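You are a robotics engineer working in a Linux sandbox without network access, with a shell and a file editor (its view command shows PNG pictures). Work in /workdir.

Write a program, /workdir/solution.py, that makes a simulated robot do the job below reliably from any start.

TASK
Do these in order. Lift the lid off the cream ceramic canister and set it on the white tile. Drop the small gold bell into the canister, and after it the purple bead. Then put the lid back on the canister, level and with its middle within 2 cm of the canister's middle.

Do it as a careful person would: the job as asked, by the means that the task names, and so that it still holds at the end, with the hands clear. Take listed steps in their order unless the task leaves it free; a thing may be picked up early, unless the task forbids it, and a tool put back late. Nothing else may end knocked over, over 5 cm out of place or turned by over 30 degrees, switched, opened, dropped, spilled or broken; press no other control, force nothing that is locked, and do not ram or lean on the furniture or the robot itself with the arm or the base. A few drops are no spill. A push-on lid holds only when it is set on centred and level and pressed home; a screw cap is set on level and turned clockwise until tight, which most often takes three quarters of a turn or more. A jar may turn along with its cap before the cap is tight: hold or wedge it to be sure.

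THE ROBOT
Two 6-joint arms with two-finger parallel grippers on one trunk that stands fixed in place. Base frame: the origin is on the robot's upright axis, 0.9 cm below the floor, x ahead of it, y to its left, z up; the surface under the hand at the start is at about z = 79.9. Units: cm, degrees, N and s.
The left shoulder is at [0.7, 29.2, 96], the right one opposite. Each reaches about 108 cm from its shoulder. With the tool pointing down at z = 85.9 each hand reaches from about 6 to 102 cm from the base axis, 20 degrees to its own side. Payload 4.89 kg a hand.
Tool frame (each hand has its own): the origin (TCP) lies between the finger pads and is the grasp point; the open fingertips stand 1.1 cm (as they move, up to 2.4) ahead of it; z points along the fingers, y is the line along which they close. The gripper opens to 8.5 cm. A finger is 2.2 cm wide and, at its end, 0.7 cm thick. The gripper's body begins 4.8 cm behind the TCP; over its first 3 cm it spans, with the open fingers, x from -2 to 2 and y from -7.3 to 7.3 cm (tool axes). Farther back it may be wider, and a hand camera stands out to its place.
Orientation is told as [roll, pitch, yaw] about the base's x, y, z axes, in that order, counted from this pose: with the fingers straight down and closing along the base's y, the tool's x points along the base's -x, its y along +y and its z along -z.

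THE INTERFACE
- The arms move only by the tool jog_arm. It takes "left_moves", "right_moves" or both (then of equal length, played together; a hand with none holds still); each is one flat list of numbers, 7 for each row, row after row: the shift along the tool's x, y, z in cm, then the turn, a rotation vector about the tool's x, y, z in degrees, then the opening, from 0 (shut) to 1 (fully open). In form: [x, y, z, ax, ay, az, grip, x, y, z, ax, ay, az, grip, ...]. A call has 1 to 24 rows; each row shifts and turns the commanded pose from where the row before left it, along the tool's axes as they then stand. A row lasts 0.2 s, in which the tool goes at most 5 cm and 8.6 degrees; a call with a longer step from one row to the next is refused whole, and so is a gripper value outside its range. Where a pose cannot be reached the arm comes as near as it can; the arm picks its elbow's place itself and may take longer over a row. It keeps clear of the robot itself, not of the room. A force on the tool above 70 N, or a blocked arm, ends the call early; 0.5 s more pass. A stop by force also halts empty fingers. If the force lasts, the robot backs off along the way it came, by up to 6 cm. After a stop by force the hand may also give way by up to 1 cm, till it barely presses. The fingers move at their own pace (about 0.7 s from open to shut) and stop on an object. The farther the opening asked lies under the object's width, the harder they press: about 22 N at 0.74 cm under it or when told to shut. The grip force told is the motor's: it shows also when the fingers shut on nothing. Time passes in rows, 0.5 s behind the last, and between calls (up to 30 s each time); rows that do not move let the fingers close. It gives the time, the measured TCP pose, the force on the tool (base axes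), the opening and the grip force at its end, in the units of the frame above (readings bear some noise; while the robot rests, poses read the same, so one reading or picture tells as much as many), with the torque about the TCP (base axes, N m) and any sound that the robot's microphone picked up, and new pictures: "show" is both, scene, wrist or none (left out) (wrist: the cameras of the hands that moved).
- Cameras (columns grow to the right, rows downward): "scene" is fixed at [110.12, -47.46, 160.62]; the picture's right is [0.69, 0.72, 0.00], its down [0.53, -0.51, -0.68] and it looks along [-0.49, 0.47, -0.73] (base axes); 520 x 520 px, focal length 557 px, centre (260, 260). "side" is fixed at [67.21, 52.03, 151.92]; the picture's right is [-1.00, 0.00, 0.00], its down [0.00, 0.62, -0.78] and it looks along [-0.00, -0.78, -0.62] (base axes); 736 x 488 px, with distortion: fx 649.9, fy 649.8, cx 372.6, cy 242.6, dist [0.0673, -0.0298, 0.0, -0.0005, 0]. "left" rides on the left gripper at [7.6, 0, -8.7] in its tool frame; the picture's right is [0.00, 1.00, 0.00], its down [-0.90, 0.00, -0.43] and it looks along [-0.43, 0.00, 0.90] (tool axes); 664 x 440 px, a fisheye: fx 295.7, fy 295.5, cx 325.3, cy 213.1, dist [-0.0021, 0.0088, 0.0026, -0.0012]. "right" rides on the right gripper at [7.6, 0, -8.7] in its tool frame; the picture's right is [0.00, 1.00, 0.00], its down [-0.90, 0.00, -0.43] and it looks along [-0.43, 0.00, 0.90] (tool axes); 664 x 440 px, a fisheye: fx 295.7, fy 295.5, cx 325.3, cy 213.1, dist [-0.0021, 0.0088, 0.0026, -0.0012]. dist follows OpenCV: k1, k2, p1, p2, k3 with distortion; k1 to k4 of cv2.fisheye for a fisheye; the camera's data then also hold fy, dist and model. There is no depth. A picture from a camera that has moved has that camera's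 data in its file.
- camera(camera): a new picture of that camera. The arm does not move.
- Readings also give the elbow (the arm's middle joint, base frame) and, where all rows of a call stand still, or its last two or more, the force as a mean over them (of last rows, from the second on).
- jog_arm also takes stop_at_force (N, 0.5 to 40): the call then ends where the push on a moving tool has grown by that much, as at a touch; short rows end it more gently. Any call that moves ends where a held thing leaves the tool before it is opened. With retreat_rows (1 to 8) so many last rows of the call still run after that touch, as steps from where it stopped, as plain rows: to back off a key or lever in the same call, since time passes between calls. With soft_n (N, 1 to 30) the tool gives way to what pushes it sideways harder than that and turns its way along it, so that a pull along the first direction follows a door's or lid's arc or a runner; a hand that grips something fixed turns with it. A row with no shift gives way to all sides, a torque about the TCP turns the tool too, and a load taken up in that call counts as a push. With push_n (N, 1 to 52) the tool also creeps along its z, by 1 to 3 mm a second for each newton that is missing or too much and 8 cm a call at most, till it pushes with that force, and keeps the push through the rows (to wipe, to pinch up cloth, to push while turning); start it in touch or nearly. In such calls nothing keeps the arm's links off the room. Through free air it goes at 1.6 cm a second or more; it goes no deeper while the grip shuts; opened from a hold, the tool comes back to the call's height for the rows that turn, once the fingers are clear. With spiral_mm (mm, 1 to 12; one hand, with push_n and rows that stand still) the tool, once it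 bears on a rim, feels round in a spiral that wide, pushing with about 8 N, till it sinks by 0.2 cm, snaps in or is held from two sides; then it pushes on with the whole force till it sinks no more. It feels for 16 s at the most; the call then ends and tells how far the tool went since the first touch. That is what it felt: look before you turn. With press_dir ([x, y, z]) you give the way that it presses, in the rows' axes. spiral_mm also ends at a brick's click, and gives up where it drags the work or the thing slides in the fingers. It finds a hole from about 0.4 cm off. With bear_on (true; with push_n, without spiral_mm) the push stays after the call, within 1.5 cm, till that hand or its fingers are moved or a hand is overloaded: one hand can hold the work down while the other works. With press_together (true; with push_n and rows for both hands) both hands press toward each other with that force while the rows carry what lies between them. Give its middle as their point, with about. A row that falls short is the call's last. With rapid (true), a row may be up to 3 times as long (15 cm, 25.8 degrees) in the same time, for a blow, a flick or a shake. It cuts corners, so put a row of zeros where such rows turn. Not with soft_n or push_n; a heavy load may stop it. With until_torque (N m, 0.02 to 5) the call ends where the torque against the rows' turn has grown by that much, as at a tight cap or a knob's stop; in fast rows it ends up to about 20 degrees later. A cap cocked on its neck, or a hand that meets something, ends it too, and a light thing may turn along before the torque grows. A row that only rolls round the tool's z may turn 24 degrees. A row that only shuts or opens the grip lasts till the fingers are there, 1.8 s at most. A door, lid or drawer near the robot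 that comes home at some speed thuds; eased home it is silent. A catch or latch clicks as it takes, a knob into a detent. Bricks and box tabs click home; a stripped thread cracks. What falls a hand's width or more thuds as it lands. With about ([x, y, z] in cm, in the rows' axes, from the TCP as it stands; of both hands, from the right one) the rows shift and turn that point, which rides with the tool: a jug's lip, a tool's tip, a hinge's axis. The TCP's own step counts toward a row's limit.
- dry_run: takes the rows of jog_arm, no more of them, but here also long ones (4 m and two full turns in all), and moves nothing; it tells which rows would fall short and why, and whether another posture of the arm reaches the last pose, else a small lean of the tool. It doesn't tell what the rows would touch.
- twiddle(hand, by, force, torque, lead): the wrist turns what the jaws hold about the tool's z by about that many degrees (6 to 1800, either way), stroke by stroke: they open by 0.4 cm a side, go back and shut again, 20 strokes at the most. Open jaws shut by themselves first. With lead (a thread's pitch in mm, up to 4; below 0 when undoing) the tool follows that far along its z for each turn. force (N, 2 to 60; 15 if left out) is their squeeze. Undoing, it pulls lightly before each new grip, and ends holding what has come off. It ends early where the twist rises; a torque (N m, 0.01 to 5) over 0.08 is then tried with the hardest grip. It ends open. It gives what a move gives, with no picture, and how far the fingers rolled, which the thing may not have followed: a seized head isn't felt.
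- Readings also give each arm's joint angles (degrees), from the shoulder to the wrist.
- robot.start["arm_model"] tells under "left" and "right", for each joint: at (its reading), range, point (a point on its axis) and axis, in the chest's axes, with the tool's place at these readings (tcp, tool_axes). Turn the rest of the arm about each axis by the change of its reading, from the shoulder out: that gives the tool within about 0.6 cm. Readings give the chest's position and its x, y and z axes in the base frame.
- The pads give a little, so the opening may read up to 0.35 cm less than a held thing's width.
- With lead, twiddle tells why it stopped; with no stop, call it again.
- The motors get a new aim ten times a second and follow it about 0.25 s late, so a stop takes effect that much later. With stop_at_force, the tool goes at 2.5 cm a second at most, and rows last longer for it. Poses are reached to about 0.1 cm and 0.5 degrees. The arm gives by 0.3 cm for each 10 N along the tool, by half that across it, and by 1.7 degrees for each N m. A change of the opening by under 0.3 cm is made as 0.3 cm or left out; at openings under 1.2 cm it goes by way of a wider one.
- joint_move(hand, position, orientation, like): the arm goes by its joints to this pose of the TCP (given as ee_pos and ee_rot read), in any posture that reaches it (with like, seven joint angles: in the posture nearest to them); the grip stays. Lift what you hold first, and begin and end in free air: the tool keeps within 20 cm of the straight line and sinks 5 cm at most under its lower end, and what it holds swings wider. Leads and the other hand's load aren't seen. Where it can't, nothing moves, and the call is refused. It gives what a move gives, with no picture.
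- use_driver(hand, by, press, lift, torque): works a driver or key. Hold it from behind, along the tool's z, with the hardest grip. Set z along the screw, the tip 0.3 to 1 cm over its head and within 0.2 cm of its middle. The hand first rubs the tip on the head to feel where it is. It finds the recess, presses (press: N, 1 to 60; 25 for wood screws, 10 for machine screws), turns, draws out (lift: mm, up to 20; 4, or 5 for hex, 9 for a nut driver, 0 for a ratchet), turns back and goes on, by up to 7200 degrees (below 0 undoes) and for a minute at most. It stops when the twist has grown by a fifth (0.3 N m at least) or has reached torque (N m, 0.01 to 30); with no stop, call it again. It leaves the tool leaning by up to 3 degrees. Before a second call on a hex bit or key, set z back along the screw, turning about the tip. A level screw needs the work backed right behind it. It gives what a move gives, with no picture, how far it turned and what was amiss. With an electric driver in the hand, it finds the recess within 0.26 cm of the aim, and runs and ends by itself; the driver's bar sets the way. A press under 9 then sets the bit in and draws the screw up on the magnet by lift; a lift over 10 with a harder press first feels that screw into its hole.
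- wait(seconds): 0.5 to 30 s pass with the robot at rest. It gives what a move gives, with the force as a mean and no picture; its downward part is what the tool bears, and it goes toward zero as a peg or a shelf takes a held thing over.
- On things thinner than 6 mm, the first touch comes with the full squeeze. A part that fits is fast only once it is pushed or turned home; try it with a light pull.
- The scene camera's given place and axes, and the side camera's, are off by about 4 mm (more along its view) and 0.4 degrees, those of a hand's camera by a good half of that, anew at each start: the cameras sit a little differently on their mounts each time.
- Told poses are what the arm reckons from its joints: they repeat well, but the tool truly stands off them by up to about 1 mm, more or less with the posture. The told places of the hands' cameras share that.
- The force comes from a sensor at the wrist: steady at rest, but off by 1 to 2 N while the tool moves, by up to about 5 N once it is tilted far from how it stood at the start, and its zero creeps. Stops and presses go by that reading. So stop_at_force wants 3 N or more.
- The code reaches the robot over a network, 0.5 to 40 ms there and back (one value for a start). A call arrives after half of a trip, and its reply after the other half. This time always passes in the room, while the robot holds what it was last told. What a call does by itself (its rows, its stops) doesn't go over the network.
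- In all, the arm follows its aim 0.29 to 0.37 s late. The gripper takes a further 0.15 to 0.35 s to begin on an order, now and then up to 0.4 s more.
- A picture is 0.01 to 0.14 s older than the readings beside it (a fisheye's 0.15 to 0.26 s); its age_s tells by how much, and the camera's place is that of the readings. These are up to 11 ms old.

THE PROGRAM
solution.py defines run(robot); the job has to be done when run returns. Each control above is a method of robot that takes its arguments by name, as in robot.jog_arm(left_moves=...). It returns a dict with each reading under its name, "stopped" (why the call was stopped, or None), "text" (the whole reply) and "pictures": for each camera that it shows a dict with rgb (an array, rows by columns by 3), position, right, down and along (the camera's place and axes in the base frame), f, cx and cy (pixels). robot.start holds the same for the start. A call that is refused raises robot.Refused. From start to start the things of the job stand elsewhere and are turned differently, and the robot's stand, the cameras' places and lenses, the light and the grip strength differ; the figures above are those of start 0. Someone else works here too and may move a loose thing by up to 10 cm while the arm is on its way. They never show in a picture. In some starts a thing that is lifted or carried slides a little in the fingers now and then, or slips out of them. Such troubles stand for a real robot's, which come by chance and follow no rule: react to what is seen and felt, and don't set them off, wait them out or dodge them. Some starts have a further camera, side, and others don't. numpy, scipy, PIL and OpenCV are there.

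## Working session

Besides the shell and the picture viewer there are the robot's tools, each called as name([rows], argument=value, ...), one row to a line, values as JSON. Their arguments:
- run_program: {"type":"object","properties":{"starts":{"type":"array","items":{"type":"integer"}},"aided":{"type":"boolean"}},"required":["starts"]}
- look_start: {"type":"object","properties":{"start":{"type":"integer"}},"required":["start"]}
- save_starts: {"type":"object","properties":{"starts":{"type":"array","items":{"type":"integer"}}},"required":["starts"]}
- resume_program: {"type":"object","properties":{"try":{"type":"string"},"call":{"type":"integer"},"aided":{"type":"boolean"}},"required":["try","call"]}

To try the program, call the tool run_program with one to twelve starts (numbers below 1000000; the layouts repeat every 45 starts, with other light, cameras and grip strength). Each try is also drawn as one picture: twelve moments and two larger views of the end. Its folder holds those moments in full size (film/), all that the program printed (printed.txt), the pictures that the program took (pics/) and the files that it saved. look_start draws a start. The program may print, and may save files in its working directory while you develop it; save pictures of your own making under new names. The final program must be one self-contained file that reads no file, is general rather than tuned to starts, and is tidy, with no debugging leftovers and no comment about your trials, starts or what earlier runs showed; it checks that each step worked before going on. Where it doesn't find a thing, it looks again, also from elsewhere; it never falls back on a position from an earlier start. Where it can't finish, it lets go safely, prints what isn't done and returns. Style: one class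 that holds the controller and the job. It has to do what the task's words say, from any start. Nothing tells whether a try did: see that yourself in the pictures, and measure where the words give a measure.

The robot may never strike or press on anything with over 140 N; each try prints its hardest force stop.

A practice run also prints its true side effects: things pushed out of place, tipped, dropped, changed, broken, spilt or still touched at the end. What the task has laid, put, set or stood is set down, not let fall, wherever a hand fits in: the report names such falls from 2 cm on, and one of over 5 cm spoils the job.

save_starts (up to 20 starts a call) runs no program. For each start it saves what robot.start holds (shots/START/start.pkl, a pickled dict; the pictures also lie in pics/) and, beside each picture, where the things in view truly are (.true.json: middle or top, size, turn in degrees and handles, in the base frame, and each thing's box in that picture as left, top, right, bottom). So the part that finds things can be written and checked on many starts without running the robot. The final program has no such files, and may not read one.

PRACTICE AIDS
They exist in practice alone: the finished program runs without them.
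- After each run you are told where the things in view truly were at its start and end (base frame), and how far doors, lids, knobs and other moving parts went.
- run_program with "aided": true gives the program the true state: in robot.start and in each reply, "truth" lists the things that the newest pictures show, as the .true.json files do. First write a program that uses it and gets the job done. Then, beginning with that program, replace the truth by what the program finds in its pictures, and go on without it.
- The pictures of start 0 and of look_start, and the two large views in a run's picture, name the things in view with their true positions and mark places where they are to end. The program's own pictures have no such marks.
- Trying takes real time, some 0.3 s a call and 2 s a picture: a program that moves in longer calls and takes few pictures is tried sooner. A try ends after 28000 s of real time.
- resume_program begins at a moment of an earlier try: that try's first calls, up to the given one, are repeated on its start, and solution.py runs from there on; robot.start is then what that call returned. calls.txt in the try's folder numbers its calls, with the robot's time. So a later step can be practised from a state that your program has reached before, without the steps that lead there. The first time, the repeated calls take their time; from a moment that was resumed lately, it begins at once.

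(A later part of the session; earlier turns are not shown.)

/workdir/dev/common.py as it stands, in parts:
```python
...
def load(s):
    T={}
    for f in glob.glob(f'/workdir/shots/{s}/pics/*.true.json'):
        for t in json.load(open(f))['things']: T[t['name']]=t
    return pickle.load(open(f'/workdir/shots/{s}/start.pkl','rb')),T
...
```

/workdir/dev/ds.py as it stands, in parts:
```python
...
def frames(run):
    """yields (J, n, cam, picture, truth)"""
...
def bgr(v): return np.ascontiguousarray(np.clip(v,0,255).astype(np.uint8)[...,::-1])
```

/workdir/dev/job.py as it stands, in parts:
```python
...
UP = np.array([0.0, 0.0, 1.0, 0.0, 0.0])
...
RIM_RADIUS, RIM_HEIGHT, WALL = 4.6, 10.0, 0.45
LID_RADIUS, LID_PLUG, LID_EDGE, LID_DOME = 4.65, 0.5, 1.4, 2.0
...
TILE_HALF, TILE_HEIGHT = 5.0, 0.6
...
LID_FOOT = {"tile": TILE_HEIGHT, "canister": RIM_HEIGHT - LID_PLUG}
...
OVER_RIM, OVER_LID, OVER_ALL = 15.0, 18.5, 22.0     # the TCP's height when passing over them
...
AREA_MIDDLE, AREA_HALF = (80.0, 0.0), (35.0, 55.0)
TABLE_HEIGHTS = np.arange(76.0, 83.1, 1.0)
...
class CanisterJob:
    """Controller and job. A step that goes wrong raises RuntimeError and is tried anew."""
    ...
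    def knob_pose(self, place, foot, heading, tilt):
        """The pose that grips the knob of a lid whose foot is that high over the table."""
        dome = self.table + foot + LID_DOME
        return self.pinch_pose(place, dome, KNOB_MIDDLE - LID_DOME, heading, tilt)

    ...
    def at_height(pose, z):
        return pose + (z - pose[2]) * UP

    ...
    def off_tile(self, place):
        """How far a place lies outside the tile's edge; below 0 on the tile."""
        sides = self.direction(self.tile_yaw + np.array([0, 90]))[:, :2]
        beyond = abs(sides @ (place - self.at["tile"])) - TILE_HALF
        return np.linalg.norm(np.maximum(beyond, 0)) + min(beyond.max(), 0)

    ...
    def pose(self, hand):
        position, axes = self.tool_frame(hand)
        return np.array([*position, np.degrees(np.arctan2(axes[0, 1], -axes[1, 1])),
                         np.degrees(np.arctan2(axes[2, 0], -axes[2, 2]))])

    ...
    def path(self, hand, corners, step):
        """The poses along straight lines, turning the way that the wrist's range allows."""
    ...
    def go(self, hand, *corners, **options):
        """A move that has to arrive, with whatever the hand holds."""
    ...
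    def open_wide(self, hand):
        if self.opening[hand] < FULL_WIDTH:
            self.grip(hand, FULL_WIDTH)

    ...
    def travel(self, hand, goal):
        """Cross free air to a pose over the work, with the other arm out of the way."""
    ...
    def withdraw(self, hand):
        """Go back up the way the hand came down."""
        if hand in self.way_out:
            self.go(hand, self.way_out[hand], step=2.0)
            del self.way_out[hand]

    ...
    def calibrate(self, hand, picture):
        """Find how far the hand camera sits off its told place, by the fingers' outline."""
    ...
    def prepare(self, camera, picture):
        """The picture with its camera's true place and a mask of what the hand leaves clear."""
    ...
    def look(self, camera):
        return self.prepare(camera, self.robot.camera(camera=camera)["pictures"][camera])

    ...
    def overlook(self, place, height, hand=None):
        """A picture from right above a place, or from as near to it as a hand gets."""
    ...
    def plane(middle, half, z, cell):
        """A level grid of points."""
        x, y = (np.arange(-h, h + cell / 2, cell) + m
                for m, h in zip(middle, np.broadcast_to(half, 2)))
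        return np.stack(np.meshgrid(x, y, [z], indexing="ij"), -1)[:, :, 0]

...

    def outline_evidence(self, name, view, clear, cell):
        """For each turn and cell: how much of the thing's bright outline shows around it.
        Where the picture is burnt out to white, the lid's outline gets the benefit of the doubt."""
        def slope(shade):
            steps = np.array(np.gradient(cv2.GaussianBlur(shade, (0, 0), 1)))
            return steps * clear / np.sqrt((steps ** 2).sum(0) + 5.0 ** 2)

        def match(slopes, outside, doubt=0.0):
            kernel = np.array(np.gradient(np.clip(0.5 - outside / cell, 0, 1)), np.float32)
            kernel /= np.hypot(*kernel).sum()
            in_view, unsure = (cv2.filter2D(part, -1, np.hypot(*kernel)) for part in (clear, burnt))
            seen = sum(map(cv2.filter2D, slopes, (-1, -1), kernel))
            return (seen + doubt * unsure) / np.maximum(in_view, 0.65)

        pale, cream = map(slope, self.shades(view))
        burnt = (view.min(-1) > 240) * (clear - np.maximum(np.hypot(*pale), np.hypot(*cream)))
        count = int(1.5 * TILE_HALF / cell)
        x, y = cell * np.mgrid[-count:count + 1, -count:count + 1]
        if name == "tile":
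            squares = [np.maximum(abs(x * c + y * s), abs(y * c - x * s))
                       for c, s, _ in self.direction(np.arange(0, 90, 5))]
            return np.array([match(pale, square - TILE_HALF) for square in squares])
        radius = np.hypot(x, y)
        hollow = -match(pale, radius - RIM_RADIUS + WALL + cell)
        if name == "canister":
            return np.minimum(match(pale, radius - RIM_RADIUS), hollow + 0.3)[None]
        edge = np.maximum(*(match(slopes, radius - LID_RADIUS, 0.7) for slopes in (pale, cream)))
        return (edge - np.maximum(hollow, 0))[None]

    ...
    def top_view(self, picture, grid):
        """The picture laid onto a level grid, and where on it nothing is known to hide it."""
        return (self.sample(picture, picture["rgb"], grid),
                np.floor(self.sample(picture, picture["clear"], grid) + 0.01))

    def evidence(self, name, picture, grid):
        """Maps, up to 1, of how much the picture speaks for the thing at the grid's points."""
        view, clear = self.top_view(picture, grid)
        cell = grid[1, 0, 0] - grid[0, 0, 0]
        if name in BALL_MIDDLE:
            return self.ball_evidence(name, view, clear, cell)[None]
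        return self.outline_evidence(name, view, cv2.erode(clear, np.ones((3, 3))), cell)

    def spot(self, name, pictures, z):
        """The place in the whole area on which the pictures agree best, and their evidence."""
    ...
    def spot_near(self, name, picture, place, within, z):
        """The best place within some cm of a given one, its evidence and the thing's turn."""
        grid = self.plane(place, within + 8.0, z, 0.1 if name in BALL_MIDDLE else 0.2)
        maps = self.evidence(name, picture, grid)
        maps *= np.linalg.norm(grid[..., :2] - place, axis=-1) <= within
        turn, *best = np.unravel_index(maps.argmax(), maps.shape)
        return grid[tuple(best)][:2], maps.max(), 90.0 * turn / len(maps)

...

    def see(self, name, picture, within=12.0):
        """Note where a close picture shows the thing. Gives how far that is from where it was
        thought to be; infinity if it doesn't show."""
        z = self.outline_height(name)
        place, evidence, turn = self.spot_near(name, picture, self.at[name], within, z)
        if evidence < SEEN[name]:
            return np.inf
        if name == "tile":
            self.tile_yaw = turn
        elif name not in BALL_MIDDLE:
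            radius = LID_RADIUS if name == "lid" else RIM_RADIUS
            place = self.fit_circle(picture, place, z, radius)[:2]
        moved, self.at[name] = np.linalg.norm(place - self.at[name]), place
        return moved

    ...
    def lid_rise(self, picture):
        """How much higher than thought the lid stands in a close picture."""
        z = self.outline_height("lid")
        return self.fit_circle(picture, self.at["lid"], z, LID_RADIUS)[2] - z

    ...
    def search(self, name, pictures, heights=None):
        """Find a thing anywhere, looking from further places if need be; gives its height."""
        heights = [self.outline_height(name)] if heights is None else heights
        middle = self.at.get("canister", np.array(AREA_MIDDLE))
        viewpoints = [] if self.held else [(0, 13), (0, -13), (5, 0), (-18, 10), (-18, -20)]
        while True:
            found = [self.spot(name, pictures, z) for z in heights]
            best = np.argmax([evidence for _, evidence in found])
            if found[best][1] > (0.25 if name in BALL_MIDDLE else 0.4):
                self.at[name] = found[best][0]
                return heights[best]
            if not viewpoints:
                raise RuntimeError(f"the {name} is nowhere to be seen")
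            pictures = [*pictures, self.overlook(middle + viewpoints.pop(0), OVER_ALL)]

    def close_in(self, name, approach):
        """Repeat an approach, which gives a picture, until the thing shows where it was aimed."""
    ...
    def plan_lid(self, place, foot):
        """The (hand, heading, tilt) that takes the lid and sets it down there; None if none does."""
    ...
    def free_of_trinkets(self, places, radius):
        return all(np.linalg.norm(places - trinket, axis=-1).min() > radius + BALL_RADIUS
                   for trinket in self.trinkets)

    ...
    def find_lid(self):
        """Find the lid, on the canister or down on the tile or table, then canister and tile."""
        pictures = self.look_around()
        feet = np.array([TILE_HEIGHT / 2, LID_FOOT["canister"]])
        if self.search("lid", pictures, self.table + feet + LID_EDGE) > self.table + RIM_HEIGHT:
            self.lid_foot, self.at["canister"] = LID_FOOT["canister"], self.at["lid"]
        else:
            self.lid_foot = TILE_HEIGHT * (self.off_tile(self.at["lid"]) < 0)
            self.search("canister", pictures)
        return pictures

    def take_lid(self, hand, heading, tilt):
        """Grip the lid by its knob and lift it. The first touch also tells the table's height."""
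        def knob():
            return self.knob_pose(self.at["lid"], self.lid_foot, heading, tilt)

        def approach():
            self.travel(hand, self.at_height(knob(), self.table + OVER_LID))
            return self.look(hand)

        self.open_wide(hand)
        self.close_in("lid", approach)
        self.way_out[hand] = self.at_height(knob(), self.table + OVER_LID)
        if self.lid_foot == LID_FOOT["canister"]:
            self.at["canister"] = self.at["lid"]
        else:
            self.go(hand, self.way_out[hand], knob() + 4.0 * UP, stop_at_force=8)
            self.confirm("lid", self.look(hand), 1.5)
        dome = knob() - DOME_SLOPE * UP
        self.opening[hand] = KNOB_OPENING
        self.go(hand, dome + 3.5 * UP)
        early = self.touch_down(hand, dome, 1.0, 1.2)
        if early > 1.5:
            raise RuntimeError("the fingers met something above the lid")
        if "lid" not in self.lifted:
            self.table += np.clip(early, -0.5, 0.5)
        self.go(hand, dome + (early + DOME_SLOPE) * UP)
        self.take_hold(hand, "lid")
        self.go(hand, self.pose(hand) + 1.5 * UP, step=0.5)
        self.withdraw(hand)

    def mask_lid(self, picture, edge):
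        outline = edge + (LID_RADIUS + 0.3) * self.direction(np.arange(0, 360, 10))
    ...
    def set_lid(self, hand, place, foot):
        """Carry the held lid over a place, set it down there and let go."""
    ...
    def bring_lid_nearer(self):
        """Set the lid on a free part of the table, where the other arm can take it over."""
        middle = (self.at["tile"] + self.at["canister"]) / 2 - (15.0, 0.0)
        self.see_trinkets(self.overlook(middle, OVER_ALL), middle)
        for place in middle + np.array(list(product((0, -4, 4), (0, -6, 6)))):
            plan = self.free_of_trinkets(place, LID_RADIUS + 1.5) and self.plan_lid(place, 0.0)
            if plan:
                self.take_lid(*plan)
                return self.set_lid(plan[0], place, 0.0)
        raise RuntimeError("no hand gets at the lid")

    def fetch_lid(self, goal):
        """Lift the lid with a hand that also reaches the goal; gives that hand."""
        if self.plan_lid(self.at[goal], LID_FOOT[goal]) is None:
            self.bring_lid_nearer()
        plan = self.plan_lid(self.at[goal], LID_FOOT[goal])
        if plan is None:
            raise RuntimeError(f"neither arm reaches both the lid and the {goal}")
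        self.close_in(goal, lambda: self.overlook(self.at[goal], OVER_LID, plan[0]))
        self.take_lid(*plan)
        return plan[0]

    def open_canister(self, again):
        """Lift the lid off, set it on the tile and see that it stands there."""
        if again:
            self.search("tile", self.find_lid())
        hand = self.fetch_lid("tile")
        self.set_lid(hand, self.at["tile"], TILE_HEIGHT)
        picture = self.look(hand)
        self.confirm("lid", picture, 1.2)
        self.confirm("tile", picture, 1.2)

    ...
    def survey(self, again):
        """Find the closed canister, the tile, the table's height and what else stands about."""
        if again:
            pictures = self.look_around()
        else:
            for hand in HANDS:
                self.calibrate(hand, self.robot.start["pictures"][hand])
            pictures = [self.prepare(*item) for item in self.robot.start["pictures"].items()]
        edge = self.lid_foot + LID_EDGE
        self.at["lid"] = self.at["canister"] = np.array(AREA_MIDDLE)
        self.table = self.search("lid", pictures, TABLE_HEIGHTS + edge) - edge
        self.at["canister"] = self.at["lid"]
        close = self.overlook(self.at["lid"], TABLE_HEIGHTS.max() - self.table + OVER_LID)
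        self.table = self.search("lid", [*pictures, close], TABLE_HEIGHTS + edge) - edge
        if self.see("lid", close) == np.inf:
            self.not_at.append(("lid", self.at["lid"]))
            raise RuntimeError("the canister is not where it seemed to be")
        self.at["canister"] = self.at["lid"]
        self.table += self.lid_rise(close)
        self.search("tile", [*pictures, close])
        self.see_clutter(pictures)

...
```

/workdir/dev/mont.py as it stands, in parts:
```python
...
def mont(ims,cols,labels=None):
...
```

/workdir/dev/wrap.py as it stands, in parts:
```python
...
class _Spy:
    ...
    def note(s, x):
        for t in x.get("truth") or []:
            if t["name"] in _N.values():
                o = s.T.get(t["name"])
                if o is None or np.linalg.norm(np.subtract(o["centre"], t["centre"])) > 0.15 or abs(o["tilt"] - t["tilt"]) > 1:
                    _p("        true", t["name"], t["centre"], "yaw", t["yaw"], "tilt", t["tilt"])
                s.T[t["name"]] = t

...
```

```bash
cd /workdir/dev; cat t11.py; echo ------; cat t1.py; echo ------; cat common.py; echo -----; cat ds.py; echo ----; cat mkds.py; echo ----; cat t9.py; ls ../runs ../shots
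```

```text
from t9 import *
ims=[];lab=[];done=set()
for e in D:
    T=e['T'];k=e['k']
    if k[:2]!='be' or k[-2:]!='hi': continue
    J.table=e['table'];p=expose(e['p'],None);c=T[k[:4]][:2];J.see_trinkets(p,c)
    tr=[T[n][:2] for n in('thimble','bell','bead') if n in T and np.linalg.norm(T[n][:2]-T['canister'][:2])>5]
    fp=[t for t in J.trinkets if np.linalg.norm(t-c)<6.5 and min(np.linalg.norm(t-q) for q in tr)>1]
    fn=[q for q in tr if np.linalg.norm(q-c)<9 and min([np.linalg.norm(t-q) for t in J.trinkets]+[9])>.7]
    if not fp and not fn: continue
    v,cl=J.top_view(p,J.plane(c,9,J.table+1,.08));im=bgr(v)
    for t in J.trinkets: q=(t-c+9)/.08;cv2.circle(im,(int(q[1]),int(q[0])),18,(0,255,0),1)
    ims.append(im);lab.append(e['run'])
cv2.imwrite('m1.png',mont(ims,7,lab))
------
from common import *
import job,time,types,sys
for s in range(20):
  o=''
  for side in(1,0):
    d,T=load(s)
    if not side: del d['pictures']['side']
    J=job.CanisterJob(types.SimpleNamespace(start=d))
    for h in job.HANDS: J.calibrate(h,d['pictures'][h])
    z0=T['canister']['foot_top_z'][0];P=[J.prepare(c,p) for c,p in d['pictures'].items()]
    F=[J.spot('lid',P,z+10.9) for z in job.TABLE_HEIGHTS];b=np.argmax([f[1] for f in F]);J.table=z0
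    o+=' || dz %4.1f lid %.1f %.2f'%(job.TABLE_HEIGHTS[b]-z0,np.linalg.norm(F[b][0]-T['canister']['centre'][:2]),F[b][1])
    pl,ev=J.spot('tile',P,z0+.6);o+=' tile %.1f %.2f'%(np.linalg.norm(pl-T['fern tile']['centre'][:2]),ev)
  print(s,o)
------
import json,glob,pickle,os,numpy as np,cv2
from mont import mont
def load(s):
    T={}
    for f in glob.glob(f'/workdir/shots/{s}/pics/*.true.json'):
        for t in json.load(open(f))['things']: T[t['name']]=t
    return pickle.load(open(f'/workdir/shots/{s}/start.pkl','rb')),T
def proj(c,P):
    P=np.asarray(P,float);d=P-np.array(c['position'])
    x=d@np.array(c['right']);y=d@np.array(c['down']);z=d@np.array(c['along'])
    if c.get('model')=='fisheye':
        r=np.hypot(x,y);th=np.arctan2(r,z);k=c['dist'];t2=th*th
        td=th*(1+t2*(k[0]+t2*(k[1]+t2*(k[2]+t2*k[3]))));a=x*td/np.maximum(r,1e-9);b=y*td/np.maximum(r,1e-9)
    else:
        z=np.maximum(z,1e-3);a=x/z;b=y/z
        if 'dist' in c:
            k1,k2,p1,p2,k3=c['dist'];r2=np.minimum(a*a+b*b,1.5);g=1+r2*(k1+r2*(k2+r2*k3))
            a,b=a*g+2*p1*a*b+p2*(r2+2*a*a),b*g+p1*(r2+2*b*b)+2*p2*a*b
    return np.stack([c['cx']+c['f']*a,c['cy']+c.get('fy',c['f'])*b],-1)
def rect(c,o,u,v,ur,vr,ppc,grid=0):
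    U,V=np.meshgrid(np.arange(ur[0],ur[1],1/ppc),np.arange(vr[0],vr[1],1/ppc))
    q=proj(c,np.array(o)+U[...,None]*np.array(u)+V[...,None]*np.array(v)).astype(np.float32)
    im=cv2.remap(np.ascontiguousarray(c['rgb'][...,::-1]),q[...,0],q[...,1],cv2.INTER_CUBIC)
    return im
def grid(im,ur,vr,ppc,step):
    o=im.copy()
    for a in range(int(np.ceil(ur[0]/step)*step),int(ur[1]),step):
        x=int((a-ur[0])*ppc);cv2.line(o,(x,0),(x,o.shape[0]),(0,255,0),1)
    for a in range(int(np.ceil(vr[0]/step)*step),int(vr[1]),step):
        x=int((a-vr[0])*ppc);cv2.line(o,(0,x),(o.shape[1],x),(0,255,0),1)
    o=cv2.addWeighted(o,.3,im,.7,0)
    for a in range(int(np.ceil(ur[0]/step)*step),int(ur[1]),step): cv2.putText(o,str(a),(int((a-ur[0])*ppc),o.shape[0]-4),0,.35,(0,0,255),1)
    for a in range(int(np.ceil(vr[0]/step)*step),int(vr[1]),step): cv2.putText(o,str(a),(0,int((a-vr[0])*ppc)),0,.35,(0,0,255),1)
    return o
def pic(path):
    c=json.load(open(path[:-4]+'.json'));c={k:(np.array(v) if isinstance(v,list) else v) for k,v in c.items()}
    c['rgb']=np.ascontiguousarray(cv2.imread(path)[...,::-1]);return c
-----
from common import *
import re,types,job,ast
from numpy import array
NM={"canister lid":"lid","canister":"canister","fern tile":"tile","jingle bell":"bell","wooden bead":"bead","thimble":"thimble"}
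def frames(run):
    """yields (J, n, cam, picture, truth)"""
    s=int(run.split('start')[1]);d,T0=load(0)
    J=job.CanisterJob(types.SimpleNamespace(start=d));L=open(run+'/log.txt').read().split('\n')
    m=[l for l in L if l.startswith('mount')]
    if m: J.mount_error=eval(m[0][6:])
    R={};T={};pend=None;F=sorted((f for f in glob.glob(run+'/pics/*.png') if '/000_' not in f),key=lambda f:int(os.path.basename(f).split('_')[0]))
    for h in job.HANDS:
        c=pic(f'{run}/pics/000_{h}.png');A=np.diag([-1,1,-1.]);R[h+'_ee_pos']=c['position']-A@job.CAMERA_PLACE;R[h+'_ee_rot']=[0,0,0];R[h+'_width']=8.5
    for l in L+['']:
        m=re.match(r'\s+true (.*) (\[.*\]) yaw (\S+) tilt (\S+)',l)
        if m: T[NM[m[1]]]=np.array(eval(m[2])+[float(m[3]),float(m[4])]);continue
        if pend:
            n,cam=pend;pend=None;f=F.pop(0) if F else '';assert not f or cam in f[-10:]
            if os.path.exists(f):
                J.reading=dict(R)
                if 'canister' in T: J.table=T['tile'][2]-.3
                yield J,n,cam,J.prepare(cam,pic(f)),dict(T)
        m=re.match(r'\s+(\d+) cam (\w+)',l)
        if m: pend=int(m[1]),m[2];continue
        m=re.match(r'\s+\d+ \. \S+ (\w) (\[.*?\]) (\[.*?\]) F \[.*?\] w (\S+)',l)
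        if m: h={'l':'left','r':'right'}[m[1]];R[h+'_ee_pos']=eval(m[2]);R[h+'_ee_rot']=eval(m[3]);R[h+'_width']=float(m[4])
def bgr(v): return np.ascontiguousarray(np.clip(v,0,255).astype(np.uint8)[...,::-1])
----
from ds import *
import sys
D=[]
for run in sorted(glob.glob('/workdir/runs/'+sys.argv[1])):
  seen={}
  for J,n,cam,p,T in frames(run):
    if cam not in job.HANDS: continue
    P=J.pose(cam);h=P[2]-J.table;w=J.width(cam);d=lambda k:np.linalg.norm(T[k][:2]-P[:2]);lh=T['lid'][2]-J.table-1.9;held=abs(w-2.1)<.3 and d('lid')<2
    K=[]
    if held: K.append('held_'+('tile' if d('tile')<3 else 'can' if d('canister')<3 else 'air'))
    if not held and d('lid')<4 and w>8: K.append('lid_can' if lh>8 else 'lid_tile_hi' if h>15 else 'lid_tile_lo')
    if d('tile')<3 and d('lid')>9: K.append('tile')
    if d('canister')<9 and np.linalg.norm(T['lid'][:2]-T['canister'][:2])>6 and h>11: K.append('can_'+('lid' if held else 'open' if w>8 else 'ball' if h>14 else 'deep'))
    for b in('bell','bead'):
        if d(b)<6 and T[b][2]-J.table<1.2 and np.linalg.norm(T[b][:2]-T['canister'][:2])>5: K.append(b+('_hi' if h>10 else '_lo'))
    for k in K:
        if k not in seen:
            seen[k]=1;D.append(dict(k=k,run=run.split('/')[-1].replace('start',''),n=n,T=T,table=J.table,pose=P,p=dict(p,rgb=p['rgb'].astype(np.uint8),clear=p['clear'].astype(np.uint8))))
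pickle.dump(D,open('ds.pkl','wb'));print(len(D))
----
from ds import *
import sys,collections
D=pickle.load(open('ds.pkl','rb'));J=job.CanisterJob(types.SimpleNamespace(start=load(0)[0]))
def level(p): 
    v=p['rgb'].astype(float);m=(p['clear']>0)&(v[...,0]>1.2*v[...,2])&(v[...,0]>1.1*v[...,1]);return np.median(v[m],0)
def expose(p,g):
    gain=1 if g is None else min(g/level(p)[1],g/125)
    return dict(p,rgb=np.clip(p['rgb']*gain,0,255).astype(np.float32),clear=p['clear'].astype(np.float32))
if __name__=='__main__':
  L=np.array([level(e['p']) for e in D]);print('wood',np.percentile(L,[0,5,50,95,100],axis=0).round().tolist())
  for g in(None,110,190,210):
    R=collections.defaultdict(list)
    for e in D:
        k=e['k'];T=e['T'];J.table=e['table'];p=expose(e['p'],g);name={'he':'lid','li':'lid','ti':'tile','ca':'canister'}.get(k[:2],k[:4])
        if len(sys.argv)>1 and name not in sys.argv[1:]: continue
        J.lid_foot=T['lid'][2]-J.table-1.9;z=J.outline_height(name);c=T[name][:2]
        pl,ev,_=J.spot_near(name,p,c,1.5 if k[:2]=='he' else 3 if k in('can_deep','lid_tile_lo') else 12,z);dz=0
        if name in('lid','canister'): q=J.fit_circle(p,pl,z,4.65 if name=='lid' else 4.6);pl=q[:2];dz=q[2]-z
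        R[k].append((ev,np.linalg.norm(pl-c),dz))
    print('level',g)
    for k in sorted(R): a=np.array(R[k]);print('  %-12s %2d ev min %.2f 10%% %.2f med %.2f | err max %.2f 90%% %.2f | dz %.2f..%.2f'%(k,len(a),*np.percentile(a[:,0],[0,10,50]),*np.percentile(a[:,1],[100,90]),a[:,2].min(),a[:,2].max()))
../runs:
002_start0
003_start1
003_start11
003_start16
003_start2
003_start3
003_start6
004_start11
004_start16
004_start2
004_start9
005_start0
005_start10
005_start12
005_start13
005_start14
005_start2
005_start4
005_start5
005_start7
005_start8
006_start15
006_start17
006_start18
006_start19
006_start46
006_start47
006_start48
006_start51
006_start56
006_start58
006_start59
006_start61

../shots:
0
1
10
11
12
13
14
15
16
17
18
19
2
3
4
5
6
7
8
9
```

```bash
cd /workdir/dev; sed -i "s/J.table=e\['table'\];p=expose/J.at['canister']=T['canister'][:2];J.table=e['table'];p=expose/" t11.py; python3 t11.py; python3 -c "
import cv2;print(cv2.imread('m1.png').shape)"
```

```text
(226, 1582, 3)
```

View /workdir/dev/m1.png

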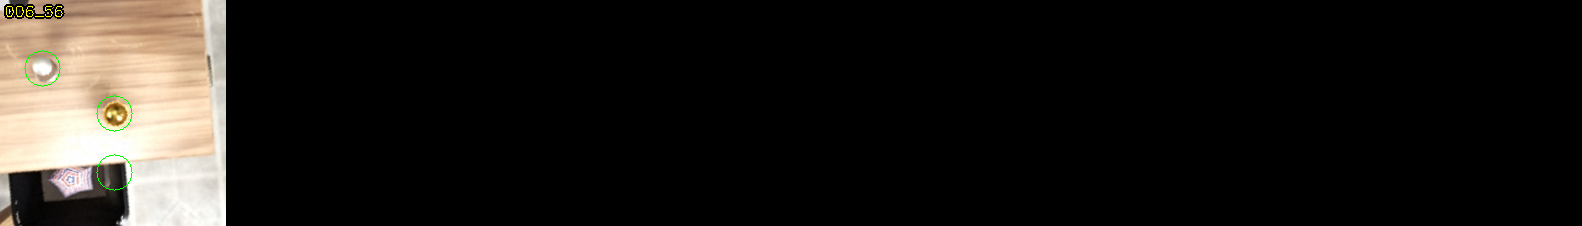

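View /workdir/start0/pics/000_scene.png

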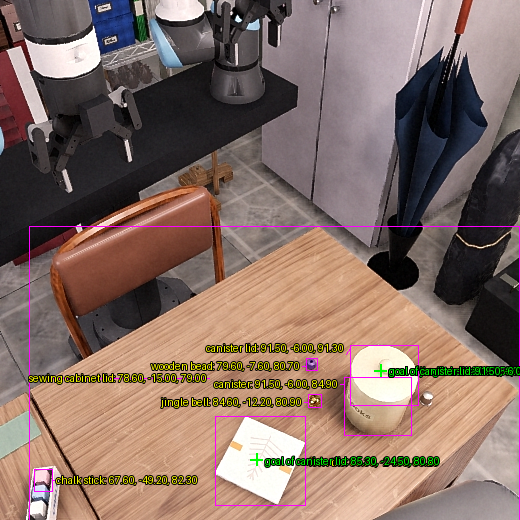

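```bash
cd /workdir/dev; cat > t14.py <<'E'
from ds import *
s=17
d,T=load(s); del d['pictures']['side']
J=job.CanisterJob(types.SimpleNamespace(start=d))
for h in job.HANDS: J.calibrate(h,d['pictures'][h])
z0=T['canister']['foot_top_z'][0];P=[J.prepare(c,p) for c,p in d['pictures'].items()]
print(z0,T['canister']['centre'],T['fern tile']['centre'])
for z in job.TABLE_HEIGHTS: print(z,J.spot('lid',P,z+10.9))
ims=[];lab=[]
for z in (76,z0):
  g=J.plane(job.AREA_MIDDLE,job.AREA_HALF,z+10.9,.25)
  for c,p in zip(d['pictures'],P):
    v,cl=J.top_view(p,g);e=J.evidence('lid',p,g).max(0);b=np.unravel_index(e.argmax(),e.shape);im=bgr(v*(0.5+.5*cl[...,None]));cv2.circle(im,(int(b[1]),int(b[0])),19,(0,255,0),1)
    ims.append(im);lab.append('%s %.2f'%(c,e.max()))
cv2.imwrite('m1.png',mont(ims,3,lab))
E
python3 t14.py
```

```text
80.0 [90.7, 8.0, 85.0] [96.3, -8.0, 80.3]
76.0 (array([88.75, -9.75]), np.float32(0.6858416))
77.0 (array([87.75, -9.75]), np.float32(0.68503314))
78.0 (array([ 86.75, -10.  ]), np.float32(0.64511186))
79.0 (array([ 85.5 , -10.25]), np.float32(0.5824663))
80.0 (array([91.5,  7. ]), np.float32(0.52749145))
81.0 (array([91.5 ,  7.75]), np.float32(0.51969063))
82.0 (array([91.25,  8.5 ]), np.float32(0.50032496))
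83.0 (array([91.25,  9.5 ]), np.float32(0.45409188))
```

View /workdir/dev/m1.png

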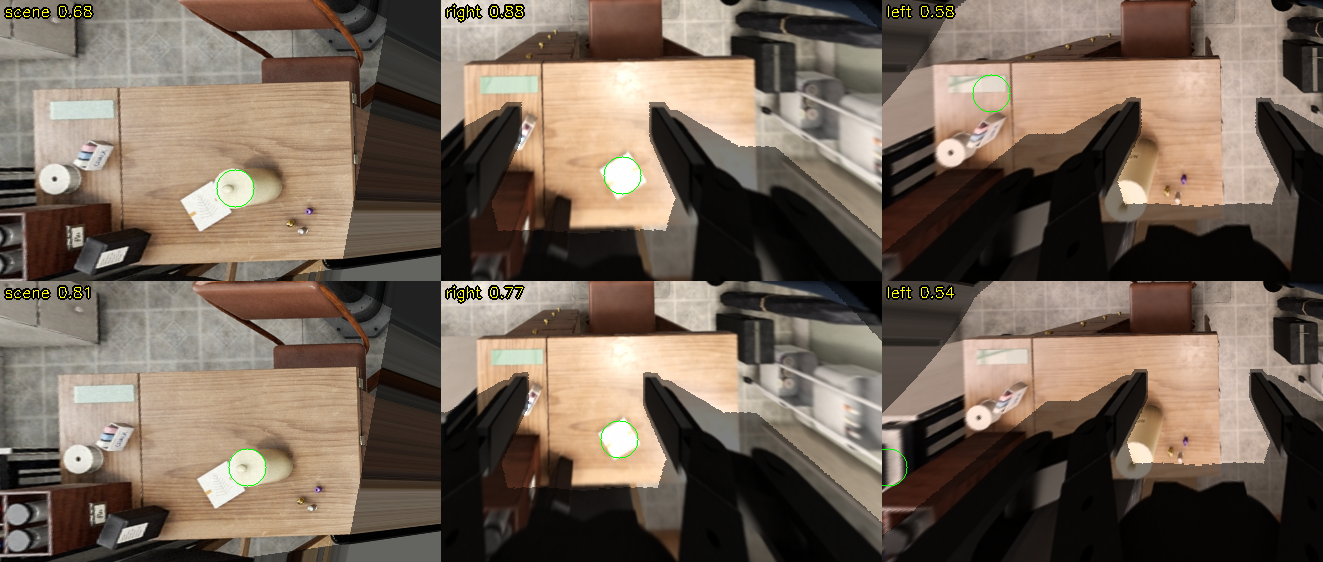

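```bash
cd /workdir/dev; python3 - <<'E'
s=open('job.py').read()
def rep(a,b):
    global s
    assert s.count(a)==1,(s.count(a),a)
    s=s.replace(a,b)
rep('''    def outline_evidence(self, name, view, clear, cell):
        """For each turn and cell: how much of the thing's bright outline shows around it.
        Where the picture is burnt out to white, the lid's outline gets the benefit of the doubt."""''',
'''    def outline_evidence(self, name, view, clear, cell, credit):
        """For each turn and cell: how much of the thing's bright outline shows around it.
        Where the picture is burnt out to white, the lid's outline counts by the given credit."""''')
rep('def match(slopes, outside, doubt=0.0):','def match(slopes, outside, credit=0.0):')
rep('(seen + doubt * unsure)','(seen + credit * unsure)')
rep('''        edge = np.maximum(*(match(slopes, radius - LID_RADIUS, 0.7) for slopes in (pale, cream)))''',
'''        edge = np.maximum(*(match(shade, radius - LID_RADIUS, credit) for shade in (pale, cream)))''')
rep('def evidence(self, name, picture, grid):','def evidence(self, name, picture, grid, credit=0.0):')
rep('cv2.erode(clear, np.ones((3, 3))), cell)','cv2.erode(clear, np.ones((3, 3))), cell, credit)')
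rep('maps = self.evidence(name, picture, grid)\n','maps = self.evidence(name, picture, grid, credit=0.7)\n')
open('job.py','w').write(s)
E
python3 t1.py
cat > t15.py <<'E'
# whole-area searches on the look_around sets
from ds import *
import sys
for run in sorted(glob.glob('/workdir/runs/'+sys.argv[1])):
  S=[];last=-9;out=[]
  for J,n,cam,p,T in frames(run):
    if cam=='scene': S=[]
    S.append((cam,p));cams=[c for c,_ in S]
    full=4 if os.path.exists(run+'/pics/000_side.png') else 3
    if cams[0]=='scene' and len(S)==full and len(set(cams))==full and len(out)<int(sys.argv[2]):
      o=''
      for P in ([p for _,p in S],[p for c,p in S if c!='side'])[4-full:]:
        F=[J.spot('lid',P,J.table+f+1.4) for f in(.3,9.5)];hi=int(T['lid'][2]-J.table>8)
        c=J.spot('canister',P,J.table+10)
        o+=' | lid%s %4.1f %.2f (other %.2f) can %4.1f %.2f'%('LH'[hi],np.linalg.norm(F[hi][0]-T['lid'][:2]),F[hi][1],F[1-hi][1],np.linalg.norm(c[0]-T['canister'][:2]),c[1])
      out.append(o);print(run.split('/')[-1].ljust(12),'%3d'%n,o)
E
python3 t15.py '00[56]*' 1
```

```text
0  || dz  0.1 lid 0.5 2.54 tile 0.6 2.47 || dz  0.1 lid 0.5 1.64 tile 0.6 1.62
1  || dz -0.1 lid 0.3 2.67 tile 0.1 2.35 || dz -0.1 lid 0.2 1.92 tile 0.2 1.51
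2  || dz -0.4 lid 0.3 2.71 tile 0.1 2.24 || dz -0.4 lid 0.3 1.84 tile 0.2 1.36
3  || dz  0.7 lid 0.7 2.37 tile 0.1 2.13 || dz  0.7 lid 0.9 1.54 tile 0.6 1.49
4  || dz -0.4 lid 0.2 1.93 tile 0.3 2.63 || dz -0.4 lid 0.4 1.00 tile 0.0 1.77
5  || dz  0.5 lid 0.4 2.30 tile 0.6 2.48 || dz  0.5 lid 0.6 1.40 tile 0.6 1.62
6  || dz -0.6 lid 0.7 2.55 tile 0.5 2.58 || dz -0.6 lid 0.8 1.76 tile 0.5 1.69
7  || dz -0.4 lid 0.6 1.59 tile 0.6 2.17 || dz -0.4 lid 0.3 1.07 tile 0.6 1.74
8  || dz -0.4 lid 0.4 2.06 tile 0.1 2.91 || dz -0.4 lid 0.2 1.54 tile 0.1 2.14
9  || dz  0.0 lid 0.3 2.65 tile 0.3 3.08 || dz  0.0 lid 0.2 1.79 tile 0.3 2.24
10  || dz -0.3 lid 0.3 2.32 tile 0.5 1.95 || dz -1.3 lid 1.3 1.70 tile 0.8 1.60
11  || dz  0.1 lid 0.4 2.29 tile 0.4 2.93 || dz  0.1 lid 0.4 1.40 tile 0.7 2.08
12  || dz  0.2 lid 0.2 1.82 tile 0.3 3.45 || dz  1.2 lid 1.1 0.92 tile 0.3 2.60
13  || dz -0.2 lid 0.1 3.34 tile 0.1 2.19 || dz -0.2 lid 0.1 2.44 tile 0.3 1.32
14  || dz  0.1 lid 0.2 2.17 tile 0.2 1.59 || dz  0.1 lid 0.3 1.32 tile 0.2 0.73
15  || dz  0.1 lid 0.2 1.78 tile 0.2 2.52 || dz  0.1 lid 0.3 1.01 tile 0.3 1.79
16  || dz  0.4 lid 0.4 2.52 tile 0.1 2.17 || dz  0.4 lid 0.6 1.64 tile 0.4 1.39
17  || dz  0.0 lid 0.5 1.25 tile 0.4 1.91 || dz -3.0 lid 18.0 0.59 tile 0.9 1.17
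18  || dz  0.3 lid 0.6 1.46 tile 0.4 2.13 || dz -0.7 lid 0.7 0.95 tile 0.5 1.64
19  || dz  0.4 lid 0.3 2.26 tile 0.3 3.24 || dz -0.6 lid 0.4 1.45 tile 0.3 2.41
005_start0    31  | lidL  0.3 2.10 (other 0.35) can  0.4 1.88 | lidL  0.3 1.50 (other 0.26) can  0.4 1.40
005_start10   31  | lidL  0.6 2.30 (other 0.55) can  0.3 1.15 | lidL  0.9 1.97 (other 0.36) can  0.5 0.82
005_start12   31  | lidL  0.3 2.68 (other 0.34) can  0.2 1.12 | lidL  0.3 1.95 (other 0.34) can  0.4 0.64
005_start13   31  | lidL  0.2 2.62 (other 0.41) can  0.1 0.82 | lidL  0.1 1.95 (other 0.40) can  0.5 0.29
005_start14   31  | lidL  0.3 2.03 (other 0.65) can  0.5 0.24 | lidL  0.2 1.34 (other 0.65) can  0.5 0.18
005_start2    32  | lidL  0.2 1.90 (other 0.48) can  0.2 1.65 | lidL  0.5 1.22 (other 0.48) can  0.3 1.14
005_start4    32  | lidL  0.2 2.04 (other 0.46) can  0.2 1.43 | lidL  0.2 1.28 (other 0.46) can  0.2 1.42
005_start5    31  | lidL  0.5 2.28 (other 0.50) can  0.1 2.08 | lidL  0.5 1.64 (other 0.49) can  0.1 1.57
005_start7    31  | lidL  0.7 2.11 (other 0.38) can  0.5 0.88 | lidL  0.2 1.51 (other 0.37) can  0.6 0.77
005_start8    31  | lidL  0.2 0.80 (other 0.25) can  0.3 0.76 | lidL  0.2 0.80 (other 0.25) can  0.3 0.76
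006_start15   26  | lidH  0.1 1.37 (other 0.39) can  0.3 0.25 | lidH  0.7 0.89 (other 0.33) can  0.8 0.14
006_start17   32  | lidL  0.2 1.09 (other 0.34) can  0.4 0.73 | lidL  1.7 0.76 (other 0.34) can  0.4 0.73
006_start18   31  | lidL  0.3 2.07 (other 0.48) can  0.5 1.28 | lidL  0.4 1.39 (other 0.36) can  0.5 1.02
006_start19   31  | lidL  0.3 2.75 (other 0.67) can  0.3 0.90 | lidL  0.4 2.13 (other 0.66) can  0.5 0.36
006_start46   31  | lidL  0.2 2.09 (other 0.50) can  0.2 1.73 | lidL  0.1 1.58 (other 0.50) can  0.2 1.66
006_start47   32  | lidL  0.6 1.96 (other 0.41) can  0.6 1.44 | lidL  0.6 1.28 (other 0.41) can  0.7 0.95
006_start48   32  | lidL  0.4 1.99 (other 0.47) can  0.3 1.73 | lidL  0.4 1.32 (other 0.37) can  0.5 1.06
006_start51   32  | lidL  0.5 2.04 (other 0.48) can  0.2 1.75 | lidL  0.4 1.40 (other 0.20) can  0.2 1.20
006_start56   31  | lidL 21.1 1.05 (other 0.50) can  0.4 0.94 | lidL 21.1 1.05 (other 0.49) can  0.8 0.62
006_start58   26  | lidH  0.4 1.64 (other 0.67) can 35.7 0.10 | lidH  0.3 0.73 (other 0.32) can 35.7 0.09
006_start59   24  | lidH  0.5 1.75 (other 0.49) can 43.5 0.08 | lidH  0.2 0.84 (other 0.49) can 43.5 0.07
006_start61   31  | lidL  0.1 2.67 (other 0.33) can  0.2 1.88 | lidL  0.2 2.08 (other 0.33) can  0.2 1.47
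```

```bash
cd /workdir/dev; python3 - <<'E'
s=open('job.py').read()
def rep(a,b):
    global s
    assert s.count(a)==1,(s.count(a),a)
    s=s.replace(a,b)
rep('''    def see(self, name, picture, within=12.0):''','''    def note(self, name, place):
        """Keep a thing's place. The lid's also tells where the canister is, or what bears it."""
        self.at[name] = place
        if name == "lid" and self.lid_foot == LID_FOOT["canister"]:
            self.at["canister"] = place
        elif name == "lid":
            self.lid_foot = TILE_HEIGHT * (self.off_tile(place) < 0)

    def see(self, name, picture, within=12.0):''')
rep('''        moved, self.at[name] = np.linalg.norm(place - self.at[name]), place
        return moved''','''        moved = np.linalg.norm(place - self.at[name])
        self.note(name, place)
        return moved''')
rep('''                self.at[name] = found[best][0]
''','''                self.note(name, found[best][0])
''')
rep('''        if self.search("lid", pictures, self.table + feet + LID_EDGE) > self.table + RIM_HEIGHT:
            self.lid_foot, self.at["canister"] = LID_FOOT["canister"], self.at["lid"]
        else:
            self.lid_foot = TILE_HEIGHT * (self.off_tile(self.at["lid"]) < 0)
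            self.search("canister", pictures)
        return pictures
''','''        self.lid_foot = 0.0
        if self.search("lid", pictures, self.table + feet + LID_EDGE) > self.table + RIM_HEIGHT:
            self.lid_foot, self.at["canister"] = LID_FOOT["canister"], self.at["lid"]
        else:
            self.search("canister", pictures)
        self.search("tile", pictures)
''')
rep('''    def take_lid(self, hand, heading, tilt):
        """Grip the lid by its knob and lift it. The first touch also tells the table's height."""
        def knob():
            return self.knob_pose(self.at["lid"], self.lid_foot, heading, tilt)

        def approach():
            self.travel(hand, self.at_height(knob(), self.table + OVER_LID))
            return self.look(hand)

        self.open_wide(hand)
        self.close_in("lid", approach)
        self.way_out[hand] = self.at_height(knob(), self.table + OVER_LID)
        if self.lid_foot == LID_FOOT["canister"]:
            self.at["canister"] = self.at["lid"]
        else:
''','''    def take_lid(self, place, foot):
        """Lift the lid by its knob, with a hand that can also set it down at the place; gives
        that hand. The first touch also tells the table's height."""
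        def knob():
            return self.knob_pose(self.at["lid"], self.lid_foot, *lean)

        def approach():
            nonlocal hand, lean
            plan = self.plan_lid(place, foot)
            if plan is None:
                raise RuntimeError("neither arm reaches both the lid and its place")
            hand, *lean = plan
            self.open_wide(hand)
            self.travel(hand, self.at_height(knob(), self.table + OVER_LID))
            return self.look(hand)

        hand = lean = None
        self.close_in("lid", approach)
        self.way_out[hand] = self.at_height(knob(), self.table + OVER_LID)
        if self.lid_foot != LID_FOOT["canister"]:
''')
rep('''        self.go(hand, self.pose(hand) + 1.5 * UP, step=0.5)
        self.withdraw(hand)
''','''        self.go(hand, self.pose(hand) + 1.5 * UP, step=0.5)
        self.withdraw(hand)
        return hand
''')
rep('''            plan = self.free_of_trinkets(place, LID_RADIUS + 1.5) and self.plan_lid(place, 0.0)
            if plan:
                self.take_lid(*plan)
                return self.set_lid(plan[0], place, 0.0)
''','''            if self.free_of_trinkets(place, LID_RADIUS + 1.5) and self.plan_lid(place, 0.0):
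                return self.set_lid(self.take_lid(place, 0.0), place, 0.0)
''')
rep('''        if self.plan_lid(self.at[goal], LID_FOOT[goal]) is None:
            self.bring_lid_nearer()
        plan = self.plan_lid(self.at[goal], LID_FOOT[goal])
        if plan is None:
            raise RuntimeError(f"neither arm reaches both the lid and the {goal}")
        self.close_in(goal, lambda: self.overlook(self.at[goal], OVER_LID, plan[0]))
        self.take_lid(*plan)
        return plan[0]
''','''        plan = self.plan_lid(self.at[goal], LID_FOOT[goal])
        self.close_in(goal, lambda: self.overlook(self.at[goal], OVER_LID, plan and plan[0]))
        if self.plan_lid(self.at[goal], LID_FOOT[goal]) is None:
            self.bring_lid_nearer()
        return self.take_lid(self.at[goal], LID_FOOT[goal])
''')
rep('''        """Lift the lid with a hand that also reaches the goal; gives that hand."""''','''        """Look at the tile or the canister, then lift the lid for it; gives the hand."""''')
rep('''            self.search("tile", self.find_lid())
''','''            self.find_lid()
''')
rep('''        self.at["lid"] = self.at["canister"] = np.array(AREA_MIDDLE)
        self.table = self.search("lid", pictures, TABLE_HEIGHTS + edge) - edge
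        self.at["canister"] = self.at["lid"]
        close = self.overlook(self.at["lid"], TABLE_HEIGHTS.max() - self.table + OVER_LID)
        self.table = self.search("lid", [*pictures, close], TABLE_HEIGHTS + edge) - edge
        if self.see("lid", close) == np.inf:
            self.not_at.append(("lid", self.at["lid"]))
            raise RuntimeError("the canister is not where it seemed to be")
        self.at["canister"] = self.at["lid"]
        self.table += self.lid_rise(close)
        self.search("tile", [*pictures, close])
''','''        self.note("lid", np.array(AREA_MIDDLE))
        close, aim = [], np.full(2, np.inf)
        for _ in range(4):
            self.table = self.search("lid", pictures + close, TABLE_HEIGHTS + edge) - edge
            if np.linalg.norm(self.at["lid"] - aim) < 3.0:
                break
            aim = self.at["lid"]
            close.append(self.overlook(aim, TABLE_HEIGHTS.max() - self.table + OVER_LID))
        if self.see("lid", close[-1]) > 3.0:
            self.not_at.append(("lid", aim))
            raise RuntimeError("the canister is not where it seemed to be")
        self.table += self.lid_rise(close[-1])
        self.search("tile", pictures + close)
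''')
open('job.py','w').write(s)
E
cat > t16.py <<'E'
# tile search with the lid on it
from ds import *
import sys
for run in sorted(glob.glob('/workdir/runs/'+sys.argv[1])):
  S=[];out=[]
  for J,n,cam,p,T in frames(run):
    if cam=='scene': S=[]
    S.append((cam,p));cams=[c for c,_ in S]
    full=4 if os.path.exists(run+'/pics/000_side.png') else 3
    if cams[0]=='scene' and len(S)==full and len(set(cams))==full:
      o=''
      for P in ([p for _,p in S],[p for c,p in S if c!='side'])[4-full:]:
        c=J.spot('tile',P,J.table+.6)
        o+=' | tile %4.1f %.2f'%(np.linalg.norm(c[0]-T['tile'][:2]),c[1])
      print(run.split('/')[-1].ljust(12),'%3d'%n,o);break
E
python3 t16.py '00[56]*'
```

```text
005_start0    31  | tile  0.5 2.44 | tile  0.5 1.83
005_start10   31  | tile  0.4 2.07 | tile  0.8 1.79
005_start12   31  | tile  0.4 2.48 | tile  0.4 1.88
005_start13   31  | tile  0.1 2.08 | tile  0.1 1.43
005_start14   31  | tile  0.2 2.30 | tile  0.1 1.51
005_start2    32  | tile  0.2 1.77 | tile  0.2 1.07
005_start4    32  | tile  0.3 2.20 | tile  0.0 1.81
005_start5    31  | tile  0.4 2.27 | tile  0.4 1.41
005_start7    31  | tile  0.4 2.44 | tile  0.4 1.98
005_start8    31  | tile  0.3 1.12 | tile  0.3 1.12
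006_start15   26  | tile  0.1 1.31 | tile  0.4 0.91
006_start17   32  | tile  0.3 1.55 | tile  0.7 1.13
006_start18   31  | tile  0.3 2.09 | tile  0.5 1.60
006_start19   31  | tile  0.3 2.34 | tile  0.3 1.58
006_start46   31  | tile  0.2 1.73 | tile  0.2 1.46
006_start47   32  | tile  0.7 2.32 | tile  0.9 1.51
006_start48   32  | tile  0.3 2.42 | tile  0.3 1.51
006_start51   32  | tile  0.5 2.35 | tile  0.5 1.45
006_start56   31  | tile  0.4 1.28 | tile  0.4 1.22
006_start58   26  | tile  0.3 1.61 | tile  0.5 0.76
006_start59   24  | tile  0.2 2.06 | tile  0.2 1.18
006_start61   31  | tile  0.1 2.45 | tile  0.3 1.69
```

```bash
cd /workdir; cat dev/job.py dev/wrap.py > solution.py; python3 -c "import solution"
```

```text
(no output)
```

run_program(starts=[51,56,13,9], aided=true)

```text
start 51: the program ran to its end; ended at 221 s after 139 calls; force stops 0; side effects: none; picture: runs/007_start51/film.png
truly, at the start (base frame, cm): canister lid middle [87.9, 18.8, 91.1], turned -180.0 degrees; fern tile middle [92.2, -18.6, 80.0], turned 6.0 degrees; jingle bell middle [97.6, 23.9, 80.7], turned 180.0 degrees; canister middle [87.9, 18.8, 84.7], turned -180.0 degrees; wooden bead middle [100.6, 10.5, 80.5], turned -97.0 degrees
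truly, at the end (base frame, cm): canister lid middle [88.1, 19.0, 91.1], turned -179.0 degrees; fern tile middle [92.2, -18.6, 80.0], turned 6.0 degrees; jingle bell middle [90.0, 20.9, 80.7], turned 146.0 degrees; canister middle [88.1, 18.8, 84.7], turned -176.0 degrees; wooden bead middle [88.3, 19.3, 80.9], turned -94.0 degrees; quilting ruler middle [73.7, -39.8, 79.9], turned -173.0 degrees
truly, parts that move: sewing cabinet lid turns from 0 (shut) to 180 (open) degrees: -0 at the start, -0 to -0 on the way, -0 at the end
The job is done.

start 56: the program ran to its end; ended at 171 s after 106 calls; force stops 0; side effects: none; picture: runs/007_start56/film.png
truly, at the start (base frame, cm): canister lid middle [94.5, 13.8, 90.4], turned -45.0 degrees; fern tile middle [89.5, -20.4, 79.3], turned -94.0 degrees; jingle bell middle [101.9, 29.3, 80.0], turned 66.0 degrees; canister middle [94.5, 13.8, 84.0], turned -45.0 degrees; wooden bead middle [100.9, 5.3, 79.8], turned -66.0 degrees; chalk stick middle [78.8, -31.2, 81.4], turned 155.0 degrees; quilting ruler middle [68.6, -38.1, 79.1], turned -175.0 degrees; chalk stick middle [80.7, -32.1, 81.4], turned 155.0 degrees
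truly, at the end (base frame, cm): canister lid middle [94.5, 13.9, 90.4], turned -45.0 degrees; fern tile middle [89.5, -20.4, 79.3], turned -94.0 degrees; canister middle [94.5, 13.8, 84.0], turned -45.0 degrees; wooden bead middle [93.1, 11.7, 80.2], turned -11.0 degrees; quilting ruler middle [68.6, -38.1, 79.1], turned -175.0 degrees; chalk stick middle [78.8, -31.2, 81.4], turned 155.0 degrees; chalk stick middle [80.7, -32.1, 81.4], turned 155.0 degrees; chalk box middle [80.7, -32.1, 80.6], turned 155.0 degrees
truly, parts that move: sewing cabinet lid turns from 0 (shut) to 180 (open) degrees: -0 at the start, -0 to -0 on the way, -0 at the end
The job is done.

start 13: the program ran to its end; ended at 198 s after 121 calls; force stops 0; side effects: none; picture: runs/007_start13/film.png
truly, at the start (base frame, cm): canister lid middle [87.3, 4.9, 89.6], turned -174.0 degrees; fern tile middle [86.1, -13.3, 78.5], turned 54.0 degrees; jingle bell middle [84.5, 29.8, 79.2], turned 48.0 degrees; canister middle [87.3, 4.9, 83.2], turned -174.0 degrees; wooden bead middle [93.1, 17.3, 79.0], turned -132.0 degrees
truly, at the end (base frame, cm): canister lid middle [87.3, 5.0, 89.6], turned -176.0 degrees; fern tile middle [86.1, -13.3, 78.5], turned 54.0 degrees; canister middle [87.3, 4.9, 83.2], turned -174.0 degrees; wooden bead middle [86.1, 5.8, 79.4], turned -123.0 degrees; quilting ruler middle [62.3, -38.8, 78.3], turned -180.0 degrees; chalk stick middle [73.0, -32.8, 80.6], turned 150.0 degrees; chalk stick middle [74.8, -33.8, 80.6], turned 150.0 degrees; chalk box middle [74.8, -33.8, 79.8], turned 150.0 degrees; chalk stick middle [76.6, -34.9, 80.6], turned 150.0 degrees
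truly, parts that move: sewing cabinet lid turns from 0 (shut) to 180 (open) degrees: -0 at the start, -0 to -0 on the way, -0 at the end; fourth walnut drawer slides from 0 (shut) to 281 (open) mm: 0 at the start, 0 to 0 on the way, 0 at the end
Trying to drop the bell in: the bell is not where it should be.
The job is done.

start 9: the program ran to its end; ended at 173 s after 107 calls; force stops 0; side effects: none; picture: runs/007_start9/film.png
truly, at the start (base frame, cm): canister lid middle [86.2, 9.3, 90.4], turned 82.0 degrees; fern tile middle [89.5, -31.1, 79.3], turned -159.0 degrees; jingle bell middle [66.1, 20.9, 79.9], turned 106.0 degrees; canister middle [86.2, 9.3, 84.0], turned 82.0 degrees; wooden bead middle [93.1, 19.3, 79.8], turned 117.0 degrees
truly, at the end (base frame, cm): canister lid middle [86.0, 9.4, 90.4], turned 84.0 degrees; fern tile middle [89.5, -31.1, 79.3], turned -159.0 degrees; jingle bell middle [87.5, 8.7, 80.3], turned 63.0 degrees; canister middle [86.2, 9.3, 84.0], turned 82.0 degrees; wooden bead middle [85.0, 12.0, 80.2], turned -47.0 degrees; quilting ruler middle [65.3, -47.8, 79.1], turned 180.0 degrees; chalk stick middle [76.0, -41.8, 81.4], turned 150.0 degrees; chalk stick middle [77.8, -42.9, 81.4], turned 150.0 degrees; chalk box middle [77.8, -42.9, 80.6], turned 150.0 degrees; chalk stick middle [79.6, -43.9, 81.4], turned 150.0 degrees
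truly, parts that move: sewing cabinet lid turns from 0 (shut) to 180 (open) degrees: -0 at the start, -0 to -0 on the way, -0 at the end
The job is done.
```

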